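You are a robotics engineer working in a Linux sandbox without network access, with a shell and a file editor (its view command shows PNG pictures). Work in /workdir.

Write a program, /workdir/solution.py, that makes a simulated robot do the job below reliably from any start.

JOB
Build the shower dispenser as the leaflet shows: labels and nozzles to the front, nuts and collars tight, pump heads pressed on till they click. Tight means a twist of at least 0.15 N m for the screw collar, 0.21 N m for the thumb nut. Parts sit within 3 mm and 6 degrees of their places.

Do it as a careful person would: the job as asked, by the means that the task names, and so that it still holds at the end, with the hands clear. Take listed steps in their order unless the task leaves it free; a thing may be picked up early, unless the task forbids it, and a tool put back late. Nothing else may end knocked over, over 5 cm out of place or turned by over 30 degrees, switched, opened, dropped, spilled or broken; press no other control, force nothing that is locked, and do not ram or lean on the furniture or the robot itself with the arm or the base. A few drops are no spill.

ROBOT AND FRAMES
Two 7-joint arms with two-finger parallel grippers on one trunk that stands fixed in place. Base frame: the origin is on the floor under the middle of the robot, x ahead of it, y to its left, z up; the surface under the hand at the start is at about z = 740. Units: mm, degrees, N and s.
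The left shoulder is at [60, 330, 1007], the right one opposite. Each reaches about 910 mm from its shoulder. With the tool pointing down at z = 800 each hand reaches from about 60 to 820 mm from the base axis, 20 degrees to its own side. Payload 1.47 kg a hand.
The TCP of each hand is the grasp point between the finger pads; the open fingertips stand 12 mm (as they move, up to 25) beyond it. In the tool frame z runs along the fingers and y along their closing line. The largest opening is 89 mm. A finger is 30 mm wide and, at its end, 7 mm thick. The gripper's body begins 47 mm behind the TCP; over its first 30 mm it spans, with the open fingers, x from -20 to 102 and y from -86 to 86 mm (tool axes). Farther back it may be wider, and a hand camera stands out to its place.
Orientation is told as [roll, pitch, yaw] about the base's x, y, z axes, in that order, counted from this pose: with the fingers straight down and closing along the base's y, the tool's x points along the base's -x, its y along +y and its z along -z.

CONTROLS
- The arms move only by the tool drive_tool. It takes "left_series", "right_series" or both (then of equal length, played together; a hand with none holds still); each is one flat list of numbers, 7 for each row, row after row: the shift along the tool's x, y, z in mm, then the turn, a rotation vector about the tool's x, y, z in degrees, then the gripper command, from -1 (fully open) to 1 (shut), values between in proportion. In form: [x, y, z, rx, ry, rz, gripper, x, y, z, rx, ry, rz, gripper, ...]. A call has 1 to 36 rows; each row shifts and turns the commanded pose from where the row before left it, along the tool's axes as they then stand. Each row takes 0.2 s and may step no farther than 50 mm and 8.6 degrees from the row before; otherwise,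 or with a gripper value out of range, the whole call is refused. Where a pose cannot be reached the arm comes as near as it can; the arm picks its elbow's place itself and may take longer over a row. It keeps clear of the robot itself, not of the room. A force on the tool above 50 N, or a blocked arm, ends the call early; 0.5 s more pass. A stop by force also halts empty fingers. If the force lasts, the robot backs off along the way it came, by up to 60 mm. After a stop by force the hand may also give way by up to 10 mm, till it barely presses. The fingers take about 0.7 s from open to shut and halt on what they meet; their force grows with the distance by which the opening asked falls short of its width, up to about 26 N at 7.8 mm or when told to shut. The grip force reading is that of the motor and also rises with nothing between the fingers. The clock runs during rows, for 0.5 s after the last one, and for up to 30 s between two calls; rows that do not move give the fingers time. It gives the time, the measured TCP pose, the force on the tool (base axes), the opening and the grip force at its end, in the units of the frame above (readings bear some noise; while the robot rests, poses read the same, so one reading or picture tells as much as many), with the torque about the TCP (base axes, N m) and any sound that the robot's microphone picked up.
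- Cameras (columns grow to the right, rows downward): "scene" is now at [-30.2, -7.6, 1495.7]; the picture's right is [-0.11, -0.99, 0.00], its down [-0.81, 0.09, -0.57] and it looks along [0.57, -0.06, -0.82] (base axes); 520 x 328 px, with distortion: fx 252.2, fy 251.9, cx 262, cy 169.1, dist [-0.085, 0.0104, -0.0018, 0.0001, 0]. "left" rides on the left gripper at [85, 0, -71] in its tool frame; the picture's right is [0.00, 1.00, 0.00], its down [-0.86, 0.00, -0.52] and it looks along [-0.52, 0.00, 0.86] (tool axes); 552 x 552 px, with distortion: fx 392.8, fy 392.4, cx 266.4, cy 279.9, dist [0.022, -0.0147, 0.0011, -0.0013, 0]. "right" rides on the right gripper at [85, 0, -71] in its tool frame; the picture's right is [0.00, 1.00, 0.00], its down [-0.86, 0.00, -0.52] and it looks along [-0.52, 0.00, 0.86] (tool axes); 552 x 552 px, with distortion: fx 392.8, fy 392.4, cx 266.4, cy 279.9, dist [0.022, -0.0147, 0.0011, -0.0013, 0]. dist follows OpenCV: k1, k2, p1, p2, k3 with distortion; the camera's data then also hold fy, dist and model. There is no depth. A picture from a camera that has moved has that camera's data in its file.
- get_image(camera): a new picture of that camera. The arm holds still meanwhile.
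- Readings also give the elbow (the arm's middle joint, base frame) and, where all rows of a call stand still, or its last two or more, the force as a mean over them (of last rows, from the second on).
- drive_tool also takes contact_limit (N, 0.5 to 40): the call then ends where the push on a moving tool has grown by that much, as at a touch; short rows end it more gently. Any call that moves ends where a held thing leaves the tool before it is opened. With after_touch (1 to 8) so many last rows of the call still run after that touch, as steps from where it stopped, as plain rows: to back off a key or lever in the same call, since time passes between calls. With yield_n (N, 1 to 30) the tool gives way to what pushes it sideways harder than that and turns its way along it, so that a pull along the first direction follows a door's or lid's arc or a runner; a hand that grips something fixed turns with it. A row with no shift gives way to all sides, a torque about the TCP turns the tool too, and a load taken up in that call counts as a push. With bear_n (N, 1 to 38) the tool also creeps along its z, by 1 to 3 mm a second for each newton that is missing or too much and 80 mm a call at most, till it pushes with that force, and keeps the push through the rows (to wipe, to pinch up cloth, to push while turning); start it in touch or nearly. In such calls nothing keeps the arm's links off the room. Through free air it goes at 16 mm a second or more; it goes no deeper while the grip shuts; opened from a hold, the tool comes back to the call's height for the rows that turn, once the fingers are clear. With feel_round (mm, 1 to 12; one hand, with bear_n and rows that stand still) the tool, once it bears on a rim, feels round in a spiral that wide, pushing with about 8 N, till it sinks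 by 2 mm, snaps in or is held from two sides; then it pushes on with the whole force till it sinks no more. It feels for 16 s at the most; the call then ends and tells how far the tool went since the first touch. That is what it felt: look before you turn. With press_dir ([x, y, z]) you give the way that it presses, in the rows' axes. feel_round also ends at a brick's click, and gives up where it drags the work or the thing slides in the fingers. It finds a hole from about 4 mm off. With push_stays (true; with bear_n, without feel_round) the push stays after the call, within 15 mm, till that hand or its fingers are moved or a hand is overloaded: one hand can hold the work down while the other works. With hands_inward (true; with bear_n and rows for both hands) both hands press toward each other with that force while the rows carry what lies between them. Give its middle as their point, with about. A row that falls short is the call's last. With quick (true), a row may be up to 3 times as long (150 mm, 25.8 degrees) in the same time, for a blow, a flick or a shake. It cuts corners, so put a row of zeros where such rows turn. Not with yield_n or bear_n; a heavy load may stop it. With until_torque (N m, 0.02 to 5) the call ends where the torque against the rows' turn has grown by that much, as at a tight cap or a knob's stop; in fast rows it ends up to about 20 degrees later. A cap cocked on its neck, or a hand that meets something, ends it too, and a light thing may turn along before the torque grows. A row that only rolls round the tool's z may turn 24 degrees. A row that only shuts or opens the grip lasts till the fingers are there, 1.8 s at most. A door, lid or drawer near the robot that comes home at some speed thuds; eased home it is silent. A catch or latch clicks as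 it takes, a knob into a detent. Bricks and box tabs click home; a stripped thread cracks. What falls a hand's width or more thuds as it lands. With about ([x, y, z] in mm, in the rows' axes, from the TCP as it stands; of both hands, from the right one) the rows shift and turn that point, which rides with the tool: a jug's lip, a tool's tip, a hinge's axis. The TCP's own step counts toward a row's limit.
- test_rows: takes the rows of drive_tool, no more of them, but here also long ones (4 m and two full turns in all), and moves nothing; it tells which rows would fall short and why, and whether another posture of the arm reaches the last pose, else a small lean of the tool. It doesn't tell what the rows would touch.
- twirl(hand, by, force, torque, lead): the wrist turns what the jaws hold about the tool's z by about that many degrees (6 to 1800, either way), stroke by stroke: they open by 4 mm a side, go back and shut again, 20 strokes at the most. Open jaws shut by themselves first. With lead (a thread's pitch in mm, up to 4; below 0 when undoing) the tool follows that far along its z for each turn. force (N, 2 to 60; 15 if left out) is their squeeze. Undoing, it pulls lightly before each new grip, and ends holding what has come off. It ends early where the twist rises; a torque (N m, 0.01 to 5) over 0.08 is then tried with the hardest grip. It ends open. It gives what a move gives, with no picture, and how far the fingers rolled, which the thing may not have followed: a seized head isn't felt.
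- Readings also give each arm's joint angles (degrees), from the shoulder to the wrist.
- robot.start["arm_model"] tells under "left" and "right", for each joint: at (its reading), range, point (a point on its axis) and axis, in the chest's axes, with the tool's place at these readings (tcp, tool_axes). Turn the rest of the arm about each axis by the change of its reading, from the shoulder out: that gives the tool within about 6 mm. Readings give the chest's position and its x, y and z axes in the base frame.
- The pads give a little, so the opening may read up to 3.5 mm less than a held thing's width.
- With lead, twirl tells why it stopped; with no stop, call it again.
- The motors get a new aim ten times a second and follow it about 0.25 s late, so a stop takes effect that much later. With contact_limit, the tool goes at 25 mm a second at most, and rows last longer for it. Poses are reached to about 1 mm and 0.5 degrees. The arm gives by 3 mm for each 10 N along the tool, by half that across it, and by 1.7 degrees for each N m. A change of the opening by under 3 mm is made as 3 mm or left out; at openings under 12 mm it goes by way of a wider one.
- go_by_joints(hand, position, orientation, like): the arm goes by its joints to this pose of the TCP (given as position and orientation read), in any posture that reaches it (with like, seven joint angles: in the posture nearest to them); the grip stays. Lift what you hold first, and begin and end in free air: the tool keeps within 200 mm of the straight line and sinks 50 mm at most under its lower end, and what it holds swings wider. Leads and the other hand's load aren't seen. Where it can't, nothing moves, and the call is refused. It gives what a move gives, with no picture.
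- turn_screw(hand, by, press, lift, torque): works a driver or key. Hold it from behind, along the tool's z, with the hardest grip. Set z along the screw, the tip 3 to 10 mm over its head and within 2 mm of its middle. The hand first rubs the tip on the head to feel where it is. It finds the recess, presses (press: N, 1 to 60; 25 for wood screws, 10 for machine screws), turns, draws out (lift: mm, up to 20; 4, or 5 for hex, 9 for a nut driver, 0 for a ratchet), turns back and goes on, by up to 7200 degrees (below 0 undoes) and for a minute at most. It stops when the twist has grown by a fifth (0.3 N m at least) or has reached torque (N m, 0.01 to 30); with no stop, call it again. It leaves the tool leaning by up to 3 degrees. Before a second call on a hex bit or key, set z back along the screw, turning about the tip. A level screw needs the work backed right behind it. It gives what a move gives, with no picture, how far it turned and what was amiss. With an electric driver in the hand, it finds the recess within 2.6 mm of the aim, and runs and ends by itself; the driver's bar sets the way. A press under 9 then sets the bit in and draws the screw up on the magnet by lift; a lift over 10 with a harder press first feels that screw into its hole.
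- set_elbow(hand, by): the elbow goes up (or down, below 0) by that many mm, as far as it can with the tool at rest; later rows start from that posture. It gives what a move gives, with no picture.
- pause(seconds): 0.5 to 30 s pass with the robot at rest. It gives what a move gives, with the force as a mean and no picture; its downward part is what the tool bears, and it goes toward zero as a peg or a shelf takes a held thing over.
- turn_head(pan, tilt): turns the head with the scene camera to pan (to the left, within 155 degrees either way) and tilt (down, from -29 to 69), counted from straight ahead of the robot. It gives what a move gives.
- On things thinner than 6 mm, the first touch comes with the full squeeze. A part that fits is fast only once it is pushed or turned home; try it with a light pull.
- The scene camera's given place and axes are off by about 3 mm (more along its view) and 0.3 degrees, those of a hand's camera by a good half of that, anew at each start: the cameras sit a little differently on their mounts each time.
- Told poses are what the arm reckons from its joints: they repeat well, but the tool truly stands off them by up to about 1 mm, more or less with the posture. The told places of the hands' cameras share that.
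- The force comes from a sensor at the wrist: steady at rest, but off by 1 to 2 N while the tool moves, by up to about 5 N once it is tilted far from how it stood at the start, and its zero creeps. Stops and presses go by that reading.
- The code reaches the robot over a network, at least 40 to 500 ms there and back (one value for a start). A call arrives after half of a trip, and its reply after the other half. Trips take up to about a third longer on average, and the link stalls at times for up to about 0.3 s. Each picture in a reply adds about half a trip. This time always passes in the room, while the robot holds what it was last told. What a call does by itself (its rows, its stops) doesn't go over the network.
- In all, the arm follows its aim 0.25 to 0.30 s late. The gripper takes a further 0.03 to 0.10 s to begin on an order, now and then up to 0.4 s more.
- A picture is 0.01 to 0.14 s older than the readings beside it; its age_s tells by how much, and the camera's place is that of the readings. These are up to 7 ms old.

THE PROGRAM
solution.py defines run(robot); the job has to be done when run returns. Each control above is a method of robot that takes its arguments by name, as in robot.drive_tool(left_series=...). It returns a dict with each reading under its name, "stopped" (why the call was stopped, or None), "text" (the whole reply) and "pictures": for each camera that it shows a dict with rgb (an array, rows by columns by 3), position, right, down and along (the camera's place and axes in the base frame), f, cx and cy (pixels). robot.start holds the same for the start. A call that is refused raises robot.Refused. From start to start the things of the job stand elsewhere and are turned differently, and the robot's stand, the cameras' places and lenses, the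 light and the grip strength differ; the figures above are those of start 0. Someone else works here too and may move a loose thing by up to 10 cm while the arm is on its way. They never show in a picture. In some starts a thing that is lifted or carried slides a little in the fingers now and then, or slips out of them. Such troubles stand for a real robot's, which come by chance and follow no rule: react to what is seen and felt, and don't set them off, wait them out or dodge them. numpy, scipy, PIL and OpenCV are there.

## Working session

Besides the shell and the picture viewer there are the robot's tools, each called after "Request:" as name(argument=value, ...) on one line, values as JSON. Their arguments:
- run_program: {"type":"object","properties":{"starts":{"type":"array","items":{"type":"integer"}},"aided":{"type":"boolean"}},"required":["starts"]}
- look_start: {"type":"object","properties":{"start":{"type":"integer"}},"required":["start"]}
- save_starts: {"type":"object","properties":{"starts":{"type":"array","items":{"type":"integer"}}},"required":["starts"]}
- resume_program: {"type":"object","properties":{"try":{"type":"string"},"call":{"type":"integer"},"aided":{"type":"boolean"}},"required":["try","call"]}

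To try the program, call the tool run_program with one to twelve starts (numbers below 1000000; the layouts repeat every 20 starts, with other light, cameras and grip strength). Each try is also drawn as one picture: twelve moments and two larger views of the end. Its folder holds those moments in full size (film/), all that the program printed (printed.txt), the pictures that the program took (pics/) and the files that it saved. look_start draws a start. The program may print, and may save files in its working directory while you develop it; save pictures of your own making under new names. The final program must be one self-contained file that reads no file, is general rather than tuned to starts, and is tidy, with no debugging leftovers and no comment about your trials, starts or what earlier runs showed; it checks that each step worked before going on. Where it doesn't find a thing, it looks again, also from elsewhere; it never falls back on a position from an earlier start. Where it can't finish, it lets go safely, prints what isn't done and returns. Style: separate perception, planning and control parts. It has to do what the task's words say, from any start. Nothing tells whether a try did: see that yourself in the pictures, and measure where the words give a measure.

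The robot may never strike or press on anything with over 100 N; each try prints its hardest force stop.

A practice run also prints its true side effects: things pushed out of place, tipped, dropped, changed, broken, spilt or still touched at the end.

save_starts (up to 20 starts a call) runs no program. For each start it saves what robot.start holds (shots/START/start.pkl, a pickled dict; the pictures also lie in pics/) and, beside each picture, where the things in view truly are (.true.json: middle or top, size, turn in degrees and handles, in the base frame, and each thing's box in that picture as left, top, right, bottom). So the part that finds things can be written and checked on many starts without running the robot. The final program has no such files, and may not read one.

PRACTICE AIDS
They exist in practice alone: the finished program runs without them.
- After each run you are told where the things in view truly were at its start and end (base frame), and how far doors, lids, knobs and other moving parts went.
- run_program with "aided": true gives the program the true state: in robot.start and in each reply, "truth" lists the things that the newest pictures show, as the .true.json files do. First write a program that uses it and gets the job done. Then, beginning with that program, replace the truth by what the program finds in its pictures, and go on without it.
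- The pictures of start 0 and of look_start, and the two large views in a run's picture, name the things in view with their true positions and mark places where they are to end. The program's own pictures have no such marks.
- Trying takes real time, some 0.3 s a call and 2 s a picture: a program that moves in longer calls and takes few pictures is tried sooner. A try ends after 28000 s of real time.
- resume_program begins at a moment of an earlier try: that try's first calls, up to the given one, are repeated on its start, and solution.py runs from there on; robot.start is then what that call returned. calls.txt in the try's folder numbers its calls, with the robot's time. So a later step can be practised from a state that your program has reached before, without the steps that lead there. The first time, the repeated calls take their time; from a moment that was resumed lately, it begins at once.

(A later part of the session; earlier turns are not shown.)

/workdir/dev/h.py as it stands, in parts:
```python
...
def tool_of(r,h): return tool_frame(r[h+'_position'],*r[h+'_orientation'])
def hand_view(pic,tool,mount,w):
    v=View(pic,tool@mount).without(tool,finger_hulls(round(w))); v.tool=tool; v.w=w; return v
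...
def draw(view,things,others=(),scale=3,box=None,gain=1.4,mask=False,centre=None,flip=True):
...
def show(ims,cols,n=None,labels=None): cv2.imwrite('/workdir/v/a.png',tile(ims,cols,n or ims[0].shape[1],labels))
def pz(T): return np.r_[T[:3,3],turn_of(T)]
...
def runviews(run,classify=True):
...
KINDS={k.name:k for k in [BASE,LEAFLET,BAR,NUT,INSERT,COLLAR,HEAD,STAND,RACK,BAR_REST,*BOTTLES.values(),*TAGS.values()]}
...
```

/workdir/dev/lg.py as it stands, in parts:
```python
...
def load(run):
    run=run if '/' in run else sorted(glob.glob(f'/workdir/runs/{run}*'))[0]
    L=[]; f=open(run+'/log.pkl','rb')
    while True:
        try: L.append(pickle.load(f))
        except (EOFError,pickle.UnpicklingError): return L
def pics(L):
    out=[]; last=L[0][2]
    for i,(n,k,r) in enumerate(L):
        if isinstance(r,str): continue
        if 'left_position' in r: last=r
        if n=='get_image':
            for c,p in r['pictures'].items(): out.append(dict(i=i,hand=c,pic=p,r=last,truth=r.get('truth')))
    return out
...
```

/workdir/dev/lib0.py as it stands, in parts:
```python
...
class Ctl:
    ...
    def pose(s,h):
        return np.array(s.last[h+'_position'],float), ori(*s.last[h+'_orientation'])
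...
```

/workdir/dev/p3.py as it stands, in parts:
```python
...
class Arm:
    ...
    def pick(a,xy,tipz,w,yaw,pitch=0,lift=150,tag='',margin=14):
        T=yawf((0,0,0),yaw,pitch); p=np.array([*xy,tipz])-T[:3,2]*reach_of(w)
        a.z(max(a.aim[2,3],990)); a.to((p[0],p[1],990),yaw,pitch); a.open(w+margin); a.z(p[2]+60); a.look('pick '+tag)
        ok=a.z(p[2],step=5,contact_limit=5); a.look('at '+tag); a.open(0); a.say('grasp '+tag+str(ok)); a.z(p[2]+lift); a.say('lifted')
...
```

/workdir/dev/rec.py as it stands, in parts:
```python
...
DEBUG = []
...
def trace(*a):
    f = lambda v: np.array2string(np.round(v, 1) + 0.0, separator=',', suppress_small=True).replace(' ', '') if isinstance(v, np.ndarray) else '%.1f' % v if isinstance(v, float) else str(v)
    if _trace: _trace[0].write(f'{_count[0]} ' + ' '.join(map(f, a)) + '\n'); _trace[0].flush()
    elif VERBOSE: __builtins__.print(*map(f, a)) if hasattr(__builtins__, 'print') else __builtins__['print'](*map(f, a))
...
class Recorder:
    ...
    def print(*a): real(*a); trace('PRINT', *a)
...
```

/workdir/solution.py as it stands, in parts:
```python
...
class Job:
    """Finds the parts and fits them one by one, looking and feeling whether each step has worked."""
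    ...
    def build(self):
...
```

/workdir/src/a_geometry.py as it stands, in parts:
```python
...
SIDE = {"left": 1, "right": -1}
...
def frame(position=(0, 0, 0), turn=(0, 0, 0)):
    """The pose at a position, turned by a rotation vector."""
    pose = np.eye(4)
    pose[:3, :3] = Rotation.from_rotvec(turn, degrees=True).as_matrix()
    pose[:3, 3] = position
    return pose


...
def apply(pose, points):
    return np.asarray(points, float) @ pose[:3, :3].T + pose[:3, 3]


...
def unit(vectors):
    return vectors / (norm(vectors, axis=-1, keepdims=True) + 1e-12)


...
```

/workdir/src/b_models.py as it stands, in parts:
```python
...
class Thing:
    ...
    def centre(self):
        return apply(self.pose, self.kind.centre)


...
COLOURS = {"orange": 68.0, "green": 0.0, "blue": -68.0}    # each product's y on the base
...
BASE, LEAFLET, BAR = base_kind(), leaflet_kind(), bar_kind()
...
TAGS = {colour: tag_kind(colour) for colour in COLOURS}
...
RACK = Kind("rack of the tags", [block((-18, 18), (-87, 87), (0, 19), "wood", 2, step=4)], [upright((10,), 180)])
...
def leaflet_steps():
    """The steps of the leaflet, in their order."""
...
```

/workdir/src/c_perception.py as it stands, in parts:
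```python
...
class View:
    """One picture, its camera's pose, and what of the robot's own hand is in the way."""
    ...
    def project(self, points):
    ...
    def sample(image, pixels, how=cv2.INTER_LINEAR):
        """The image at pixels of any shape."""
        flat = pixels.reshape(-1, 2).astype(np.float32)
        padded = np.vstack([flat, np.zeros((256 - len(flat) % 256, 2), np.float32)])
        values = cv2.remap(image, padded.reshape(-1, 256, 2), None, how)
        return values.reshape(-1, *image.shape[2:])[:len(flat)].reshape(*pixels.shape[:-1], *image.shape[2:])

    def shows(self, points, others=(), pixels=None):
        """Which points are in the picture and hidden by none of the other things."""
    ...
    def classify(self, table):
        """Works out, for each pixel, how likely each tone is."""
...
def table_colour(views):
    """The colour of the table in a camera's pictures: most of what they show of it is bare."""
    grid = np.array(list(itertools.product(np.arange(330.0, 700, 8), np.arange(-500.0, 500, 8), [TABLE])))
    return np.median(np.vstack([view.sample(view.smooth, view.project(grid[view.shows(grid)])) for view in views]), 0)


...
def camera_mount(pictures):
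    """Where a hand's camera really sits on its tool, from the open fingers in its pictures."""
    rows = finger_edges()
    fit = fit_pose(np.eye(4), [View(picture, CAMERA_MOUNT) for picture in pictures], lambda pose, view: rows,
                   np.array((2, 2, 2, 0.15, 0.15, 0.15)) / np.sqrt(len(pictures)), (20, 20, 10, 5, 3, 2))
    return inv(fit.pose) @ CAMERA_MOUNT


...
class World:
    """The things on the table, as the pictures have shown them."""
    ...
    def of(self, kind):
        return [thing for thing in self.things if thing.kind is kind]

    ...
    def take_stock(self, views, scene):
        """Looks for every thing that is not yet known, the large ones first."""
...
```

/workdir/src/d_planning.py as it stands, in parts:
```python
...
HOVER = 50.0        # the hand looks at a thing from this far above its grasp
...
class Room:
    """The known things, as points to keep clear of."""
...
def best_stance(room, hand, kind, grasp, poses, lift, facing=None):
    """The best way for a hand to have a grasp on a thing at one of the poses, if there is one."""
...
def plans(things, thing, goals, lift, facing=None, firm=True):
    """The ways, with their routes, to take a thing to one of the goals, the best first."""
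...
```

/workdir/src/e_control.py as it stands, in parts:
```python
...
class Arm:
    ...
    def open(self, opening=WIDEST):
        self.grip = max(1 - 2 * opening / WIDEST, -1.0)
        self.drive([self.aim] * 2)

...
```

```bash
cd /workdir; awk '$1>=350 && $1<=460' runs/022_start31/trace.txt | cut -c1-130; echo; awk '$1>=400 && $1<=740' runs/022_start21/trace.txt | cut -c1-130 | head -90
```

```text
354 held 0.92 0.85 [-0.1,0.,0.,0.,0.,0.] [-1.4,0.,1.3,0.,-1.6,0.]
354 built 0.65 409 [0.3,-0.2,-0.9,0.,0.,0.]
359 held 0.92 0.88 [0.,0.,0.,0.,0.,0.] [-1.2,0.,1.1,0.,-1.6,0.]
359 built 0.65 758 [0.,0.,0.1,0.,0.,0.]
364 touch 3.5 h=8.7 [-0.5,0.2] [0.1,0.2,0.8] 
365 touch 10 h=8.6 [-0.5,0.2] [0.,0.1,1.1] 
371 touch 3.5 h=8.6 [-0.9,0.] [3.3,1.,0.1] 
372 touch 10 h=8.6 [-0.9,0.] [3.6,0.7,0.5] 
378 touch 3.5 h=8.7 [0.,0.5] [-0.1,-0.3,0.7] 
379 touch 10 h=8.7 [0.,0.5] [-0.3,-0.2,0.7] 
385 touch 3.5 h=8.6 [-0.7,0.5] [0.8,-0.9,0.9] 
386 touch 10 h=8.5 [-0.6,0.6] [0.5,-0.7,1.] 
390 touch 3.5 h=8.6 [-0.7,0.3] [0.1,-0.3,0.8] 
391 touch 10 h=8.6 [-0.7,0.5] [0.5,-0.1,1.1] 
397 touch 3.5 h=8.5 [-0.4,0.4] [-0.5,-0.7,0.6] 
398 touch 10 h=8.5 [-0.5,0.5] [0.,-0.6,0.7] 
403 touch 3.5 h=8.4 [-0.4,0.] [-0.5,1.3,0.5] 
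404 touch 10 h=8.4 [-0.4,0.] [-0.2,1.,0.5] 
410 touch 3.5 h=8.3 [-1.3,0.4] [2.6,-0.8,0.2] 
411 touch 10 h=8.4 [-1.1,0.6] [2.3,-1.4,-0.1] 
417 touch 3.5 h=10.8 [-1.3,-0.1] [1.3,0.4,-0.7] 
418 touch 10 h=8.6 [-0.7,0.4] [0.2,0.,0.9] 
424 touch 3.5 h=11.2 [0.,0.6] [-3.4,-2.5,2.] 
425 touch 10 h=8.2 [-0.1,0.6] [-3.3,-2.7,1.8] 
431 touch 3.5 h=8.3 [0.,0.4] [-0.6,-0.5,0.6] 
432 touch 10 h=8.3 [0.,0.4] [-0.2,-0.1,1.] 
438 touch 3.5 h=11.2 [-0.4,0.9] [-0.7,-2.8,0.9] 
439 touch 10 h=8.2 [-0.3,0.8] [-1.1,-3.,1.2] 
445 touch 3.5 h=8.4 [-0.6,-0.2] [-0.2,2.7,0.4] 
446 touch 10 h=8.3 [-0.5,-0.2] [-0.2,2.7,0.4] 
452 touch 3.5 h=8.1 [-0.8,0.] [0.4,0.6,0.6] 
453 touch 10 h=8.1 [-0.6,0.3] [0.2,0.2,0.9] 
453 PRINT Trouble: the right thumb nut does not go in.

403 width 27.9 [-0.2,-0.6,-0.4,-0.3,0.2,0.]
405 gripped 0.84 [0.,0.,0.,0.,0.,0.]
413 held 0.88 0.88 [0.,0.,0.,0.,0.,0.] [-1.,0.,0.9,0.,-1.2,0.]
413 built 0.55 375 [0.6,1.7,1.,0.,0.,0.2]
418 held 0.93 0.84 [0.,0.,0.,0.,0.,0.] [-0.9,0.,0.8,0.,-1.1,0.]
418 built 0.64 713 [0.,0.7,-0.6,0.,0.,0.]
423 touch 3.5 h=7.0 [0.6,-0.3] [-0.2,-1.4,0.3] 
424 twirl None 1210.0 883.6 
425 twirl None 920.0 881.2 
426 twirl the twist at the wrist rose to the torque asked for 31.0 881.0 
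429 confirm 0.75 55 [0.4,-0.6,0.3,0.,0.,0.]
433 PLAN insert of the orange bottle right 3.2 [610.5,-454.3,815.5]
439 sight 0.72 0.73 105 [0.3,-0.8,-0.1,0.,0.,0.]
445 sight 0.76 0.76 105 [0.5,-0.1,-0.7,0.,0.,0.]
452 sight 0.75 0.71 100 [0.3,0.1,-0.7,0.,0.,0.]
453 width 8.0 [0.3,0.3,-0.5,-0.2,0.1,0.]
455 gripped 0.52 [0.1,0.,0.,0.,0.,0.]
465 held 0.88 0.93 [0.1,-0.1,0.,0.,0.,0.] [-0.2,-0.1,0.9,-0.1,0.2,0.]
465 built 0.73 789 [1.7,-1.,-2.1,0.,0.,-0.1]
465 on 0.99 101 [0.1,-0.1,0.,0.,0.,0.]
469 held 0.90 0.91 [0.,0.,0.,0.,0.,0.] [-0.4,0.1,1.2,-0.1,0.3,0.]
469 built 0.70 1484 [-0.2,-0.1,0.5,0.,0.,0.]
469 on 0.98 202 [0.,-0.1,0.,0.,0.,0.]
475 touch 3.5 h=2.2 [0.5,0.5] [0.,0.,0.5] 
476 touch 10 h=2.2 [0.3,0.8] [0.,-0.4,0.3] 
482 touch 3.5 h=2.3 [-0.1,0.8] [0.3,-0.2,0.4] 
483 touch 10 h=2.3 [-0.1,1.1] [0.,-0.1,0.3] 
489 touch 3.5 h=2.4 [0.9,0.9] [-0.4,-0.2,0.1] 
490 touch 10 h=2.4 [1.9,0.8] [-0.7,-0.9,0.4] 
496 touch 3.5 h=2.4 [1.,1.4] [-0.5,-0.8,0.5] 
497 touch 10 h=2.4 [1.,1.4] [-0.1,-0.6,0.6] 
503 touch 3.5 h=2.2 [0.5,-0.1] [-0.3,-0.3,0.8] 
504 touch 10 h=2.2 [0.7,-0.1] [0.2,-0.6,0.6] 
510 touch 3.5 h=2.4 [0.6,1.5] [-0.5,-0.7,0.5] 
511 touch 10 h=2.5 [1.1,1.5] [-0.4,-0.6,0.5] 
514 touch 3.5 h=2.2 [0.9,0.4] [-0.4,-0.8,0.6] 
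515 touch 10 h=2.2 [1.,0.6] [-0.3,-0.4,0.] 
521 touch 3.5 h=2.4 [-0.2,1.4] [0.1,-0.9,0.7] 
522 touch 10 h=2.4 [-0.1,1.8] [-0.2,-1.1,0.9] 
528 touch 3.5 h=2.2 [0.,0.5] [0.4,-0.3,0.8] 
529 touch 10 h=2.2 [-0.1,0.5] [0.1,-0.2,0.7] 
535 touch 3.5 h=2.4 [1.1,1.7] [-0.4,-0.9,0.6] 
536 touch 10 h=2.4 [1.1,1.8] [-0.5,-0.6,0.7] 
542 touch 3.5 h=2.3 [1.3,0.7] [-0.3,-0.8,0.7] 
543 touch 10 h=2.3 [1.9,1.3] [-0.1,-0.7,0.6] 
549 touch 3.5 h=2.3 [0.8,1.8] [0.,-1.,0.6] 
550 touch 10 h=2.3 [0.9,1.9] [-0.5,-0.9,0.9] 
556 touch 3.5 h=2.5 [0.9,0.6] [0.1,-0.3,0.8] 
557 touch 10 h=2.4 [1.2,0.4] [0.,-0.4,0.7] 
563 touch 3.5 h=2.6 [-0.4,0.7] [0.7,-0.3,1.] 
564 touch 10 h=2.3 [-0.3,0.9] [-0.1,-0.4,0.9] 
564 PRINT Trouble: the insert of the orange bottle does not go in.
623 survey 22 ['pump insert']
693 survey 22 ['pump insert']
694 PLAN insert of the orange bottle right 3.2 [555.8,-448.4,813.2]
700 sight 0.91 0.90 105 [1.5,-0.4,0.1,0.,0.,0.]
706 sight 0.87 0.91 105 [0.5,0.1,-0.6,0.,0.,0.]
713 sight 0.85 0.77 100 [-0.2,-0.1,0.2,0.,0.,0.]
714 width 8.0 [-0.2,0.3,-0.1,0.,0.,-0.1]
716 gripped 0.70 [-0.1,0.,0.,0.,0.,0.]
723 held 0.40 0.85 [0.,0.,0.,0.,0.,0.] [0.9,-1.4,-8.9,0.7,-1.8,0.2]
723 built 0.65 793 [-0.2,0.4,0.1,0.,0.,0.1]
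723 on 0.75 106 [0.4,0.6,0.,0.,0.,0.]
725 PRINT Trouble: the right arm stopped in row 2 (right hand): the force on the tool passed its limit at 51 N (the readings are f
726 HEARD thud
```

```bash
cd /workdir; cat > dev/t4.py <<'E'
import sys,glob,re,collections; sys.path.insert(0,'dev')
from lg import load
import numpy as np
D=collections.defaultdict(list)
for run in sorted(glob.glob('runs/018*')+glob.glob('runs/022*')):
    L=load(run); cur=None; z0=None; last=None
    def flush():
        if cur and last and z0: D[cur[0]].append((run[-7:].split('t')[-1],cur[1][0],last[0]-z0,last[1],cur[2]))
    for l in open(run+'/trace.txt'):
        w=l.split(); n=int(w[0])
        if w[1] in('PLAN','EARLY','RELAY'):
            flush(); cur=z0=last=None
            if w[1]=='PLAN':
                name=' '.join(w[2:-3]); k=[x for x in('insert','collar','head','nut','bar','bottle') if x in name][0]; cur=(k,w[-3],float(w[-2]))
        if cur and w[1]=='gripped': z0=L[n-1][2][cur[1]+'_position'][2]
        if cur and w[1]=='touch': r=L[n][2]; last=(r[cur[1]+'_position'][2],float(w[3][2:]))
    flush()
for k,v in D.items():
    print(k,' '.join(f'{a}{b}:{c:.1f}/{d:.1f}' for a,b,c,d,e in v)); a=np.array([x[2:4] for x in v]); m=np.median(a,0); ok=np.abs(a-m).max(1)<4; print('   ',m.round(1),a[ok].std(0).round(2))
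E
python3 dev/t4.py
```

```text
bottle 2l:6.0/1.3 2l:6.2/0.9 2l:6.0/1.1 4l:5.9/0.8 4l:5.3/1.3 4l:6.0/0.8 20l:5.9/0.3 20l:6.0/-0.0 20l:6.2/-2.3 21l:6.5/0.5 21l:6.9/0.3 21l:6.3/0.6 23l:6.2/0.2 23l:6.4/0.8 23l:5.8/-0.3 26l:6.4/0.5 26l:6.0/0.8 26l:6.0/0.9 27l:6.0/0.8 27l:5.7/0.4 27l:7.8/0.9 28l:10.2/-0.4 28l:13.0/-0.0 28l:11.2/0.9 29l:9.7/-1.6 29l:6.2/0.2 29l:6.0/-0.5 30l:6.3/-0.6 30l:6.9/0.6 30l:7.0/0.9 31l:6.0/1.0 31l:6.4/-0.3 31l:5.7/-0.1
    [6.2 0.5] [0.78 0.79]
bar 2r:99.2/5.1 4l:101.1/6.7 21r:98.3/3.8 27l:99.0/4.6 30l:102.2/6.9 31l:99.3/5.1
    [99.2  5.1] [1.35 1.1 ]
nut 2l:117.9/6.8 2r:118.2/7.2 4l:117.9/7.1 4l:118.1/5.6 21l:117.9/6.0 21r:118.0/7.0 27l:118.4/7.5 27l:117.5/5.7 30r:117.9/7.7 30l:118.0/5.8 31l:118.0/4.5 31r:117.8/8.1
    [118.    6.9] [0.21 1.01]
insert 2r:24.4/0.6 2r:23.1/1.0 2r:23.1/0.4 4r:22.9/0.3 4r:22.8/-0.5 4r:22.4/-1.0 21r:23.0/2.3 27r:22.7/0.6 27r:22.6/0.4 27r:22.8/0.9 30r:22.9/-1.1 30r:22.4/-0.8 30r:22.5/-1.8
    [22.8  0.4] [0.49 1.05]
collar 2r:122.6/7.3 2r:122.6/7.6 2r:129.5/14.1 4l:123.2/6.3 4r:122.0/6.5 4r:122.8/7.3 27r:122.5/7.4 27r:121.6/7.3 27r:122.5/6.5 30l:123.9/5.2 30r:122.4/5.5 30r:122.4/6.5
    [122.6   6.9] [0.57 0.76]
head 4l:161.5/12.0 4r:161.8/12.4 4r:161.5/11.9 27r:150.6/-0.7 27r:149.3/-2.2 27r:153.4/1.8 30l:150.7/-3.3 30r:151.2/-1.7 30r:153.4/0.7
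    [153.4   0.7] [1.27 1.33]
```

```bash
cd /workdir; cat > dev/replay.py <<'E'
"""python3 dev/replay.py RUN CALL : replays a run's own program offline, pickles the things at that call"""
import sys,pickle,os,resource,time; sys.path.insert(0,'/workdir/dev')
os.environ['OMP_NUM_THREADS']='1'
run,stop=sys.argv[1],int(sys.argv[2])
src=open(run+'/solution.py').read()
G={'__name__':'__main__'}; G=globals(); _r,_s=run,stop
exec(compile(src,'solution.py','exec'),G)
class Stop(BaseException): pass
class Fake:
    class Refused(Exception): pass
    def __init__(s): s.f=open(_r+'/log.pkl','rb'); s.start=pickle.load(s.f)[2]; s.n=0
    def __getattr__(s,name):
        def call(**kw):
            s.n+=1
            if s.n>=_s: raise Stop
            n,k,r=pickle.load(s.f); assert n==name,(s.n,n,name)
            if isinstance(r,str): raise s.Refused(r)
            return r
        return call
job=Job(Fake()); t0=time.time()
try: job.build()
except Stop: pass
pickle.dump(([(t.kind.name,t.pose) for t in job.world.things],job.world.table),open('/workdir/dev/state.pkl','wb'))
print('time',time.time()-t0,'peak MB',resource.getrusage(resource.RUSAGE_SELF).ru_maxrss/1024)
E
grep -n "survey\|PRINT" runs/022_start30/trace.txt | head -5; python3 dev/replay.py runs/022_start30 930
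```

```text
1:61 survey 22 ['green tag']
2:131 survey 23 []
231:925 survey 22 ['green tag']
232:995 survey 23 []
233:995 PRINT Trouble: there is no way to take the orange tag to its place.
time 106.77885270118713 peak MB 588.6640625
```

```bash
cd /workdir; python3 dev/replay.py runs/022_start30 862;  cat >> dev/h.py <<'E'

def state_world():
    th,table=pickle.load(open('/workdir/dev/state.pkl','rb')); W=World.__new__(World); W.table=table; W.things=[Thing(KINDS[n],p,True) for n,p in th]; return W
E
cat > dev/q.py <<'E'
exec(open('/workdir/dev/h.py').read())
W=state_world()
for t in W.things: print(t.kind.name,pz(t.pose))
tag=W.of(TAGS['orange'])[0]; step=leaflet_steps()[-3]; goal=W.of(BASE)[0].pose@frame(step.seat)
room=Room([t for t in W.things if t is not tag])
for g in tag.kind.grasps:
    print(round(g.cost,1),pz(g.hold)[:3],[(h,(lambda s:s and round(s.cost,1))(best_stance(room,h,tag.kind,g,[tag.pose],HOVER)),(lambda s:s and round(s.cost,1))(best_stance(room,h,tag.kind,g,[goal],41,0))) for h in SIDE])
print([(p.pick.hand,p.cost) for p in plans(W.things,tag,[goal],41,0)])
E
python3 dev/q.py; python3 - <<'E'
import sys; sys.path.insert(0,'dev')
from lg import *
L=load('runs/022_start30'); print(L[861][2]['text'][:900])
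E
```

```text
time 96.25722408294678 peak MB 588.328125
base [470.95  -0.42 737.95   0.     0.    -0.09]
leaflet [ 659.18 -101.6   741.79    0.      0.      7.16]
stand of the inserts [ 420.93 -368.56  738.93    0.      0.    -80.47]
rack of the tags [280.61 354.83 737.74   0.     0.     5.68]
orange tag [286.06 300.1  742.74   0.     0.     5.68]
blue tag [280.61 354.83 742.74   0.     0.     5.68]
green tag [275.17 409.56 742.74   0.     0.     5.68]
rest of the bar [306.25  81.25 740.     0.     0.     1.96]
orange bottle [471.6   67.89 742.82   0.     0.     0.02]
green bottle [471.9   -0.54 745.     0.     0.    -0.44]
blue bottle [471.49 -68.64 744.99   0.     0.    -0.37]
locking bar [471.49  -0.23 844.62   0.     0.     0.12]
thumb nut [471.19 121.66 848.96   0.     0.    -0.09]
thumb nut [ 471.66 -122.08  850.63    0.      0.     -0.09]
pump insert [471.3   68.   771.57   0.     0.    -0.09]
pump insert [471.64  -0.78 771.25   0.     0.    -0.09]
pump insert [471.64 -67.95 771.88   0.     0.    -0.09]
screw collar [471.4   68.02 855.38   0.     0.    -0.09]
screw collar [472.03  -0.78 855.64   0.     0.    -0.09]
screw collar [471.84 -68.47 854.66   0.     0.    -0.09]
pump head [471.44  68.1  892.01   0.     0.     0.33]
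pump head [471.72  -0.65 892.33   0.     0.     1.19]
pump head [471.92 -67.92 892.81   0.     0.     0.44]
4.0 [-4.51  0.   49.86] [('left', None, None), ('right', None, None)]
4.3 [-9.94  0.   47.33] [('left', None, np.float64(0.7)), ('right', None, np.float64(0.7))]
4.6 [-7.38  0.   49.14] [('left', None, 0.0), ('right', None, 0.0)]
5.3 [-10.53   0.    47.88] [('left', None, np.float64(0.8)), ('right', None, np.float64(0.8))]
5.4 [-12.47   0.    45.96] [('left', None, np.float64(1.7)), ('right', None, np.float64(1.7))]
6.7 [-15.13   0.    44.03] [('left', None, np.float64(3.2)), ('right', None, np.float64(3.2))]
7.5 [16.64  0.   42.64] [('left', np.float64(6.6), None), ('right', np.float64(6.6), None)]
8.5 [-4.51  0.   54.36] [('left', np.float64(4.5), None), ('right', np.float64(4.5), None)]
8.8 [-9.94  0.   51.83] [('left', np.float64(4.5), np.float64(2.6)), ('right', np.float64(4.5), np.float64(2.6))]
9.1 [-7.38  0.   53.64] [('left', np.float64(4.5), 0.0), ('right', np.float64(4.5), 0.0)]
9.8 [-10.53   0.    52.38] [('left', np.float64(4.3), 0.0), ('right', np.float64(4.3), 0.0)]
9.9 [-12.47   0.    50.46] [('left', np.float64(4.5), 0.0), ('right', np.float64(4.5), 0.0)]
11.2 [-15.13   0.    48.53] [('left', np.float64(4.3), np.float64(0.3)), ('right', np.float64(4.3), np.float64(0.3))]
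12.0 [16.64  0.   47.14] [('left', np.float64(4.8), np.float64(7.3)), ('right', np.float64(4.8), np.float64(7.3))]
[('left', np.float64(13.619966850819244)), ('left', np.float64(14.060490144658903)), ('left', np.float64(14.44620292672967)), ('right', np.float64(13.619966850819244)), ('right', np.float64(14.060490144658903)), ('left', np.float64(15.756727218808049)), ('left', np.float64(15.879241572687)), ('right', np.float64(14.44620292672967)), ('right', np.float64(15.756727218808049)), ('right', np.float64(15.879241572687)), ('left', np.float64(24.044643272552328)), ('right', np.float64(24.044643272552328))]
left hand would fall short: row 3, 4, 5, 6 (row 3: joint 2, 4 at its end (1 is at the shoulder); short by 61.0 mm and 14.0 degrees; another posture of the arm reaches the last pose)
```

```bash
cd /workdir; awk '$1>=850 && $1<=1000' runs/022_start30/trace.txt | cut -c1-130; sed -n 855,866p runs/022_start30/calls.txt; python3 - <<'E'
import sys; sys.path.insert(0,'dev')
from lg import *
L=load('runs/022_start30')
for i in range(858,866): print(i,L[i][0],L[i][2]['text'][:250] if L[i][0]=='test_rows' else '')
E
```

```text
851 held 0.75 0.75 [0.,0.,0.,0.,0.,0.] [0.,0.,0.1,0.,0.2,0.2]
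851 built 0.68 1505 [0.1,0.,0.2,0.,0.,0.]
851 on 0.63 81 [0.1,0.,0.,0.,0.,0.]
852 touch 7 h=7.4 [0.4,0.2] [-0.8,-1.2,1.4] 
853 touch 18 h=0.7 [0.6,0.] [0.1,-1.1,0.7] snap
857 confirm 0.80 154 [0.3,0.,0.9,0.,0.,0.5]
861 short left
862 short left
863 short left
864 short right
865 short right
866 short left
867 short left
868 short right
869 short right
870 short right
925 survey 22 ['green tag']
995 survey 23 []
995 PRINT Trouble: there is no way to take the orange tag to its place.
855 1938.0 s drive_tool
856 1939.2 s pause
857 1939.4 s get_image
858 1944.7 s drive_tool
859 1946.2 s drive_tool
860 1947.3 s go_by_joints
861 1950.6 s test_rows
862 1950.9 s test_rows
863 1951.4 s test_rows
864 1951.7 s test_rows
865 1952.0 s test_rows
866 1952.2 s test_rows
858 drive_tool 
859 drive_tool 
860 go_by_joints 
861 test_rows left hand would fall short: row 3, 4, 5, 6 (row 3: joint 2, 4 at its end (1 is at the shoulder); short by 61.0 mm and 14.0 degrees; another posture of the arm reaches the last pose)
862 test_rows left hand would fall short: row 3, 4, 5, 6 (row 3: joint 2, 4 at its end (1 is at the shoulder); short by 84.0 mm and 20.0 degrees; another posture of the arm reaches the last pose)
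863 test_rows left hand would fall short: row 3, 4, 5, 6 (row 3: joint 2, 4 at its end (1 is at the shoulder); short by 65.0 mm and 14.0 degrees; another posture of the arm reaches the last pose)
864 test_rows right hand would fall short: row 5, 6, 7, 8 (row 5: the arm would meet the other arm; short by 65.0 mm and 6.0 degrees; another posture of the arm reaches the last pose)
865 test_rows right hand would fall short: row 5, 6, 7, 8 (row 5: the arm would meet the other arm; short by 123.0 mm and 13.0 degrees; another posture of the arm reaches the last pose)
```

```bash
cd /workdir; python3 - <<'E'
import sys; sys.path.insert(0,'dev')
import pickle
r=pickle.load(open('runs/022_start30/log.pkl','rb'))[2]
m=r['arm_model']
for h in m:
    print(h, type(m[h]))
    for k,v in (m[h].items() if isinstance(m[h],dict) else enumerate(m[h])):
        if isinstance(v,list) and isinstance(v[0],dict):
            for j in v: print('   ',j)
        else: print('  ',k,v)
    break
print([k for k in r])
print([j['range'] for j in m['right']['joints']])
E
```

```text
left <class 'dict'>
   at [36.99, -21.99, -14.99, 118.66, -5.49, 82.77, -156.3]
   range [[-175.0, 175.0], [-116.0, 118.0], [-175.0, 175.0], [-3.0, 181.0], [-175.0, 175.0], [-95.0, 178.0], [-175.0, 175.0]]
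   point [[60.0, 330.0, 0.0], [60.0, 330.0, 0.0], [-27.6, 396.0, 271.7], [18.1, 378.6, 290.7], [341.1, 244.7, 323.6], [341.1, 244.7, 323.6], [410.4, 213.9, 226.5]]
   axis [[0.0, 0.0, -1.0], [0.6017, 0.7987, 0.0], [0.2991, -0.2253, -0.9272], [0.3896, 0.9159, -0.0969], [-0.9078, 0.3997, 0.1273], [0.4027, 0.9153, -0.0019], [0.0021, 0.0012, 1.0]]
   slides [False, False, False, False, False, False, False]
   tcp [410.1, 213.8, 76.7]
   tool_axes [[-1.0, 0.0009, 0.0021], [0.0009, 1.0, -0.0012], [-0.0021, -0.0012, -1.0]]
['stopped', 'text', 't', 'left_position', 'left_orientation', 'left_force', 'left_wrist_torque', 'left_gripper_width', 'left_grasp_force', 'left_joint angles', 'left_elbow', 'right_position', 'right_orientation', 'right_force', 'right_wrist_torque', 'right_gripper_width', 'right_grasp_force', 'right_joint angles', 'right_elbow', 'chest position', 'chest axes', 'head pan, tilt', 'pictures', 'arm_model']Traceback (most recent call last):
  File "<stdin>", line 13, in <module>
KeyError: 'joints'
```

```bash
cd /workdir; cat > dev/q.py <<'E'
exec(open('/workdir/dev/h.py').read())
ims=[]
for run in ('runs/022_start30','runs/022_start27','runs/022_start23'):
    L=load(run)[:62]; M={h:camera_mount([p['pic'] for p in pics(L) if p['hand']==h][:6]) for h in SIDE}; V=[]
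    for p in pics(L):
        v=View(p['pic']) if p['hand']=='scene' else hand_view(p['pic'],tool_of(p['r'],p['hand']),M[p['hand']],p['r'][p['hand']+'_gripper_width']); v.camera=p['hand']; V.append(v)
    for c in {v.camera for v in V}:
        W=[v for v in V if v.camera==c]; tab=table_colour(W[:6])
        for v in W: v.classify(tab)
    W=World(V[1:]); DEBUG.clear(); W.take_stock(V[1:],V[0])
    print([(t.kind.name,round(t.merit,2)) for t in DEBUG if 'tag' in t.kind.name or 'rack' in t.kind.name])
    rack=W.of(RACK)[0]; tags=[t for t in DEBUG if 'tag' in t.kind.name]
    for v in V[1:4]:
        ims.append(draw(v,[rack]+tags,scale=2,box=500))
show(ims,3)
E
python3 dev/q.py
```

```text
[('rack of the tags', np.float64(0.46)), ('rack of the tags', np.float64(0.29)), ('rack of the tags', np.float64(0.27)), ('rack of the tags', np.float64(0.21)), ('orange tag', np.float64(0.76)), ('blue tag', np.float64(0.59)), ('orange tag', 0.0)]
[('rack of the tags', np.float64(0.64)), ('rack of the tags', np.float64(0.39)), ('rack of the tags', np.float64(0.32)), ('rack of the tags', np.float64(0.3)), ('orange tag', np.float64(0.95)), ('orange tag', 0.0), ('green tag', np.float64(0.69))]
[('rack of the tags', np.float64(0.66)), ('rack of the tags', np.float64(0.5)), ('rack of the tags', np.float64(0.41)), ('rack of the tags', np.float64(0.35)), ('orange tag', np.float64(0.94)), ('blue tag', np.float64(0.6)), ('orange tag', 0.0)]
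```

View /workdir/v/a.png

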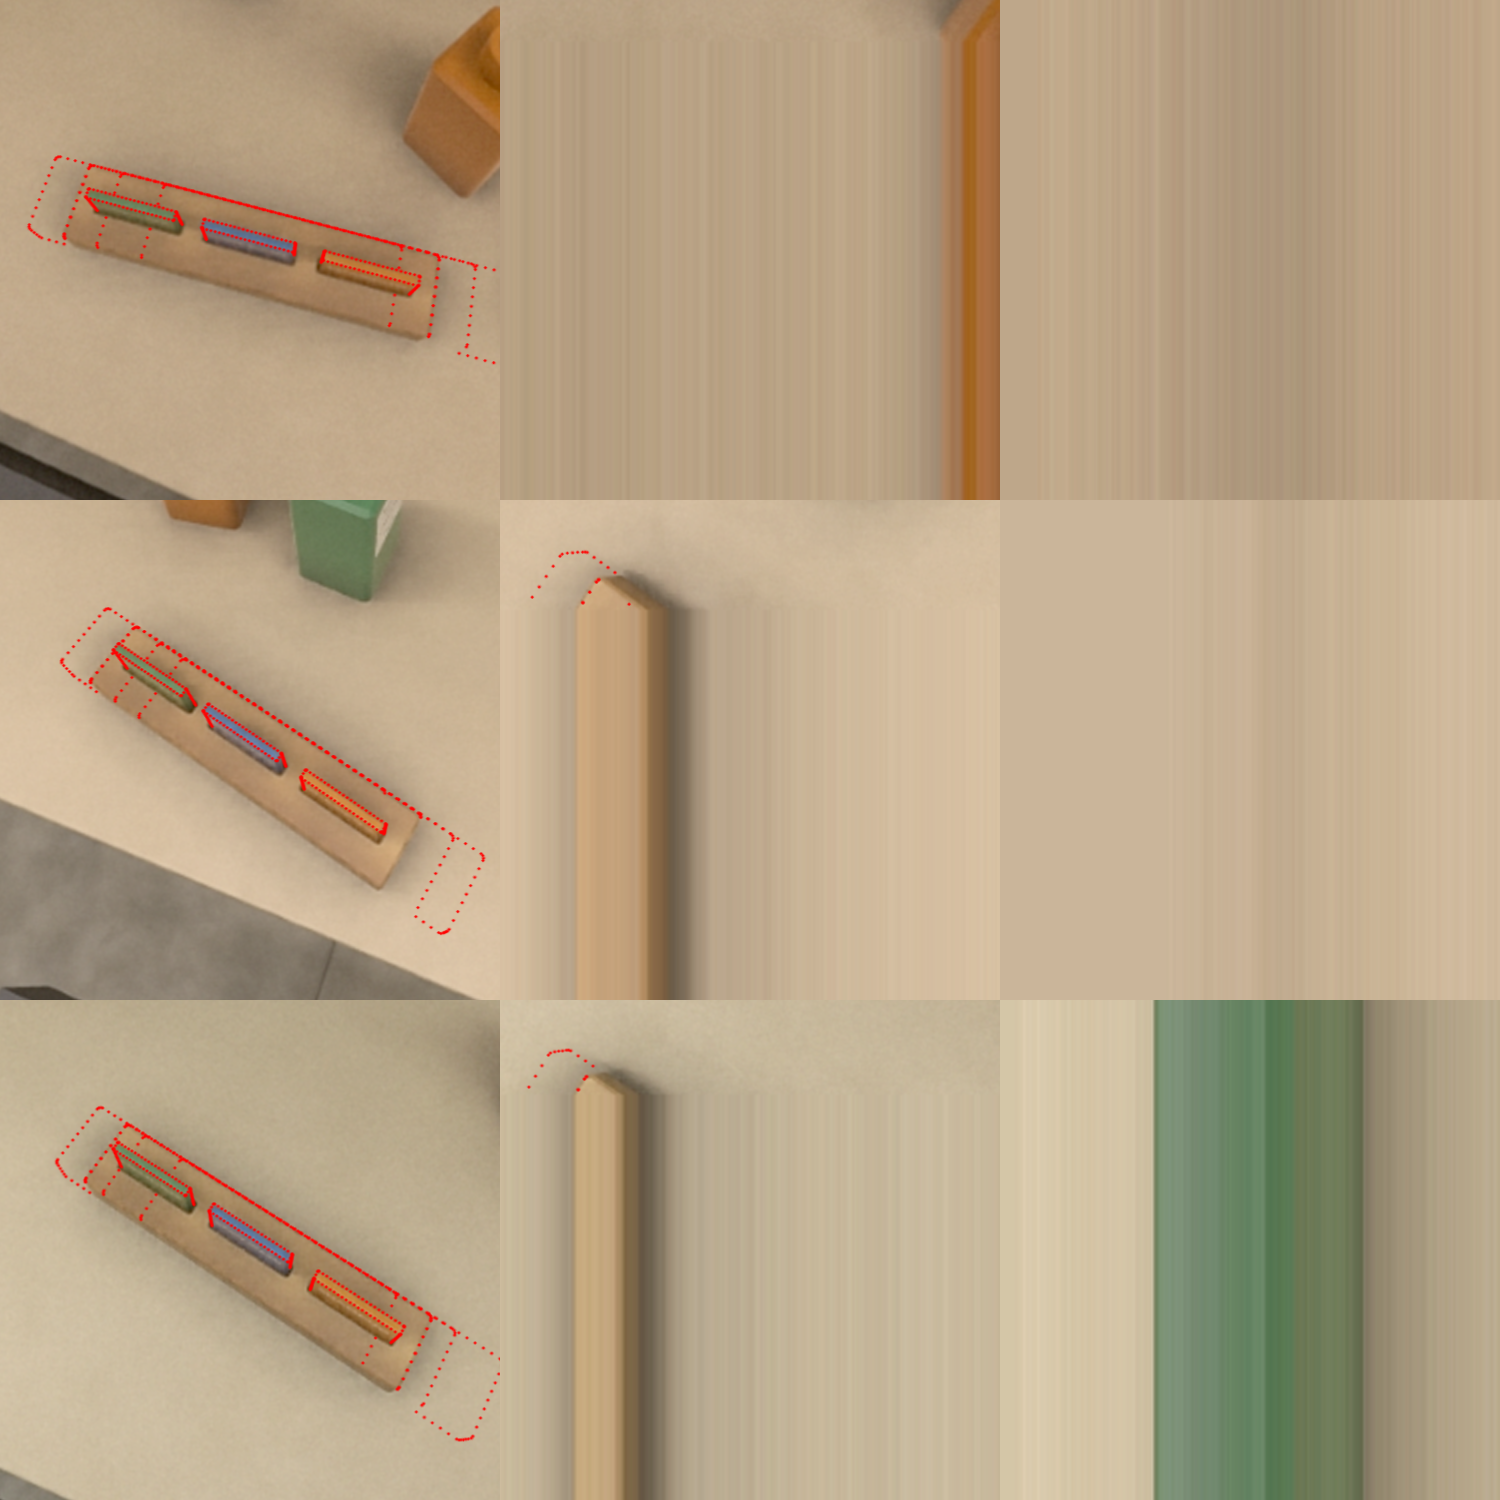

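```bash
cd /workdir; for s in 28 29 27 20; do echo == $s; grep "held\|PLAN\|EARLY" runs/022_start$s/trace.txt | awk '/PLAN|EARLY/{n=$3" "$4} /held/{ if ($4-$3>0.13 || $3<0.45) print n,$0}' | cut -c1-140; done; cat runs/022_start25/trace.txt | cut -c1-120; python3 - <<'E'
import sys; sys.path.insert(0,'dev')
from lg import *
L=load('runs/022_start25')
for i in range(72,80): 
    r=L[i][2]; print(i,L[i][0],r.get('right_position'),r.get('right_orientation'),r.get('right_force'),r.get('right_gripper_width'),str(r.get('stopped'))[:40])
print([(j,p['i']) for j,p in enumerate(pics(L))][12:17])
E
python3 dev/lg.py runs/022_start25 "[13,14]" 2 552
```

```text
== 28
orange bottle 297 held 0.53 0.84 [-0.1,-0.1,0.,0.,0.,-0.7] [0.,-0.2,4.1,0.1,0.1,-1.5]
green bottle 344 held 0.41 0.72 [0.3,0.,0.,0.,0.,-0.2] [0.6,-0.1,5.8,0.,-0.1,-0.3]
blue bottle 394 held 0.29 0.74 [-0.1,-0.1,0.,0.,0.,-0.1] [-0.6,-0.2,5.6,0.,0.1,-0.8]
== 29
orange bottle 238 held 0.53 0.78 [-0.4,0.,0.,0.,0.,0.] [-0.8,0.1,5.7,-0.1,-0.2,-0.3]
== 27
collar of 657 held 0.80 0.94 [0.,0.,0.,0.,0.,0.] [-0.5,-0.1,0.3,0.,-1.7,0.]
collar of 766 held 0.80 0.94 [-0.1,0.,-0.1,0.,0.,0.] [-0.2,0.,-0.1,0.,-1.8,0.]
== 20
blue bottle 324 held 0.64 0.81 [-0.1,0.,0.,0.,0.,0.] [-1.,-0.3,2.3,0.,0.2,0.3]
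61 survey 23 []
62 EARLY pump head right 21.2 [570.1,-111.4,747.9] [350.,315.,740.]
67 sight 0.86 0.75 142 [1.1,0.8,0.,0.,0.,-0.5]
73 sight 0.75 0.75 143 [0.1,0.,0.3,0.,0.,0.1]
78 PRINT Trouble: something is in the way of the fingers at the pump head.
137 survey 22 ['locking bar']
72 pause [572.7, -118.4, 804.9] [0.2, 39.9, -83.4] [1.8, -0.3, -0.5] 58.7 None
73 get_image None None None None None
74 drive_tool [571.7, -118.4, 804.8] [0.1, 39.9, -83.4] [1.7, -0.2, -0.5] 58.7 None
75 drive_tool [572.7, -118.2, 804.8] [0.2, 39.9, -82.9] [1.7, -0.3, 0.0] 58.7 None
76 drive_tool [571.7, -119.2, 805.5] [-0.2, 40.2, -83.4] [2.0, 0.0, -0.4] 58.7 None
77 drive_tool [572.8, -117.9, 805.3] [-0.2, 40.2, -83.4] [1.7, -0.1, -0.4] 58.7 None
78 drive_tool [573.1, -118.7, 772.6] [-0.2, 40.2, -83.4] [1.7, -0.8, 0.0] 58.7 stopped in row 12 (right hand): the forc
79 drive_tool [573.1, -118.7, 772.7] [-0.2, 40.2, -83.4] [1.6, -0.4, -0.2] 68.6 None
[(12, 58), (13, 67), (14, 73), (15, 83), (16, 87)]
```

View /workdir/v/a.png

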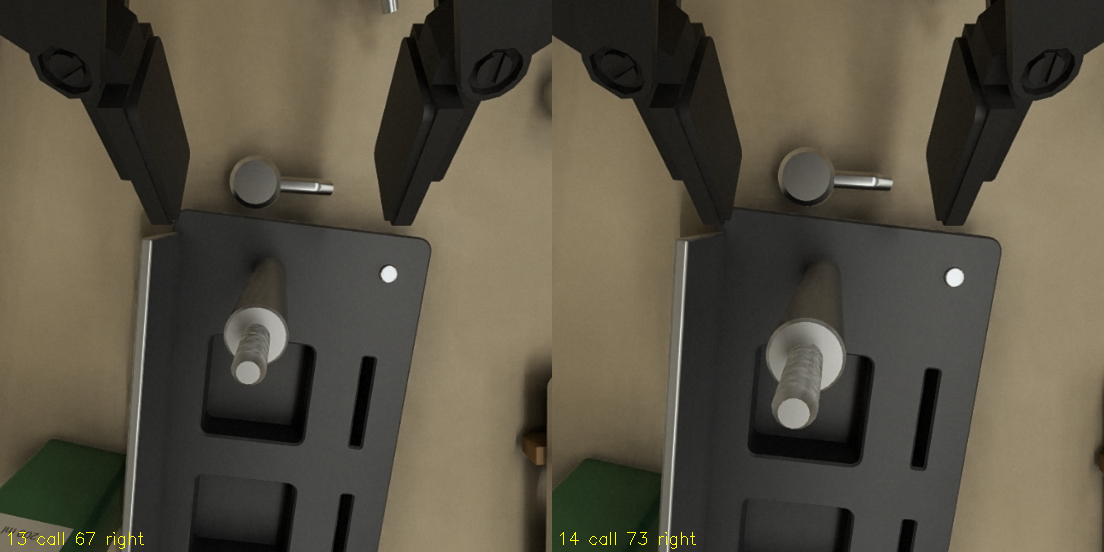

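```bash
cd /workdir; cat > dev/q.py <<'E'
exec(open('/workdir/dev/h.py').read())
W=state_world(); V=runviews('runs/022_start30',False)
ims=[]
for c in COLOURS:
    t=W.of(TAGS[c])[0]; t.pose[2,3]=745
    sc=[(abs(unit(v.eye-t.centre)@t.pose[:3,0])/norm(v.eye-t.centre)*v.shows(t.centre[None],[o for o in W.things if o is not t]).all(),i) for i,v in enumerate(V) if v.camera!='scene']
    for s,i in sorted(sc)[-1:]+sorted(sc)[-6:-5]:
        v=V[i]; sgn=np.sign((v.eye-t.centre)@t.pose[:3,0])
        y,z=np.meshgrid(np.linspace(-25,25,400)*sgn,np.linspace(45,-5,400)); P=apply(t.pose,np.dstack([y*0+2*sgn,y,z]).reshape(-1,3)).reshape(400,400,3)
        ims.append(v.sample(v.rgb[...,::-1].copy(),v.project(P),cv2.INTER_CUBIC))
show(ims,6,260)
E
python3 dev/q.py; ls runs | head -30; grep -l "tag" runs/01[0-7]*/printed.txt | head
```

```text
002_start1
003_start0
004_start0
005_start0
006_start14
007_start0
008_start0
008_start13
008_start3
008_start7
009_start0
010_start0
011_start0
012_start0
013_start0
014_start1
014_start10
014_start2
014_start3
014_start4
014_start5
014_start6
014_start7
014_start8
014_start9
015_start11
015_start12
015_start13
015_start14
015_start15
runs/011_start0/printed.txt
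runs/012_start0/printed.txt
```

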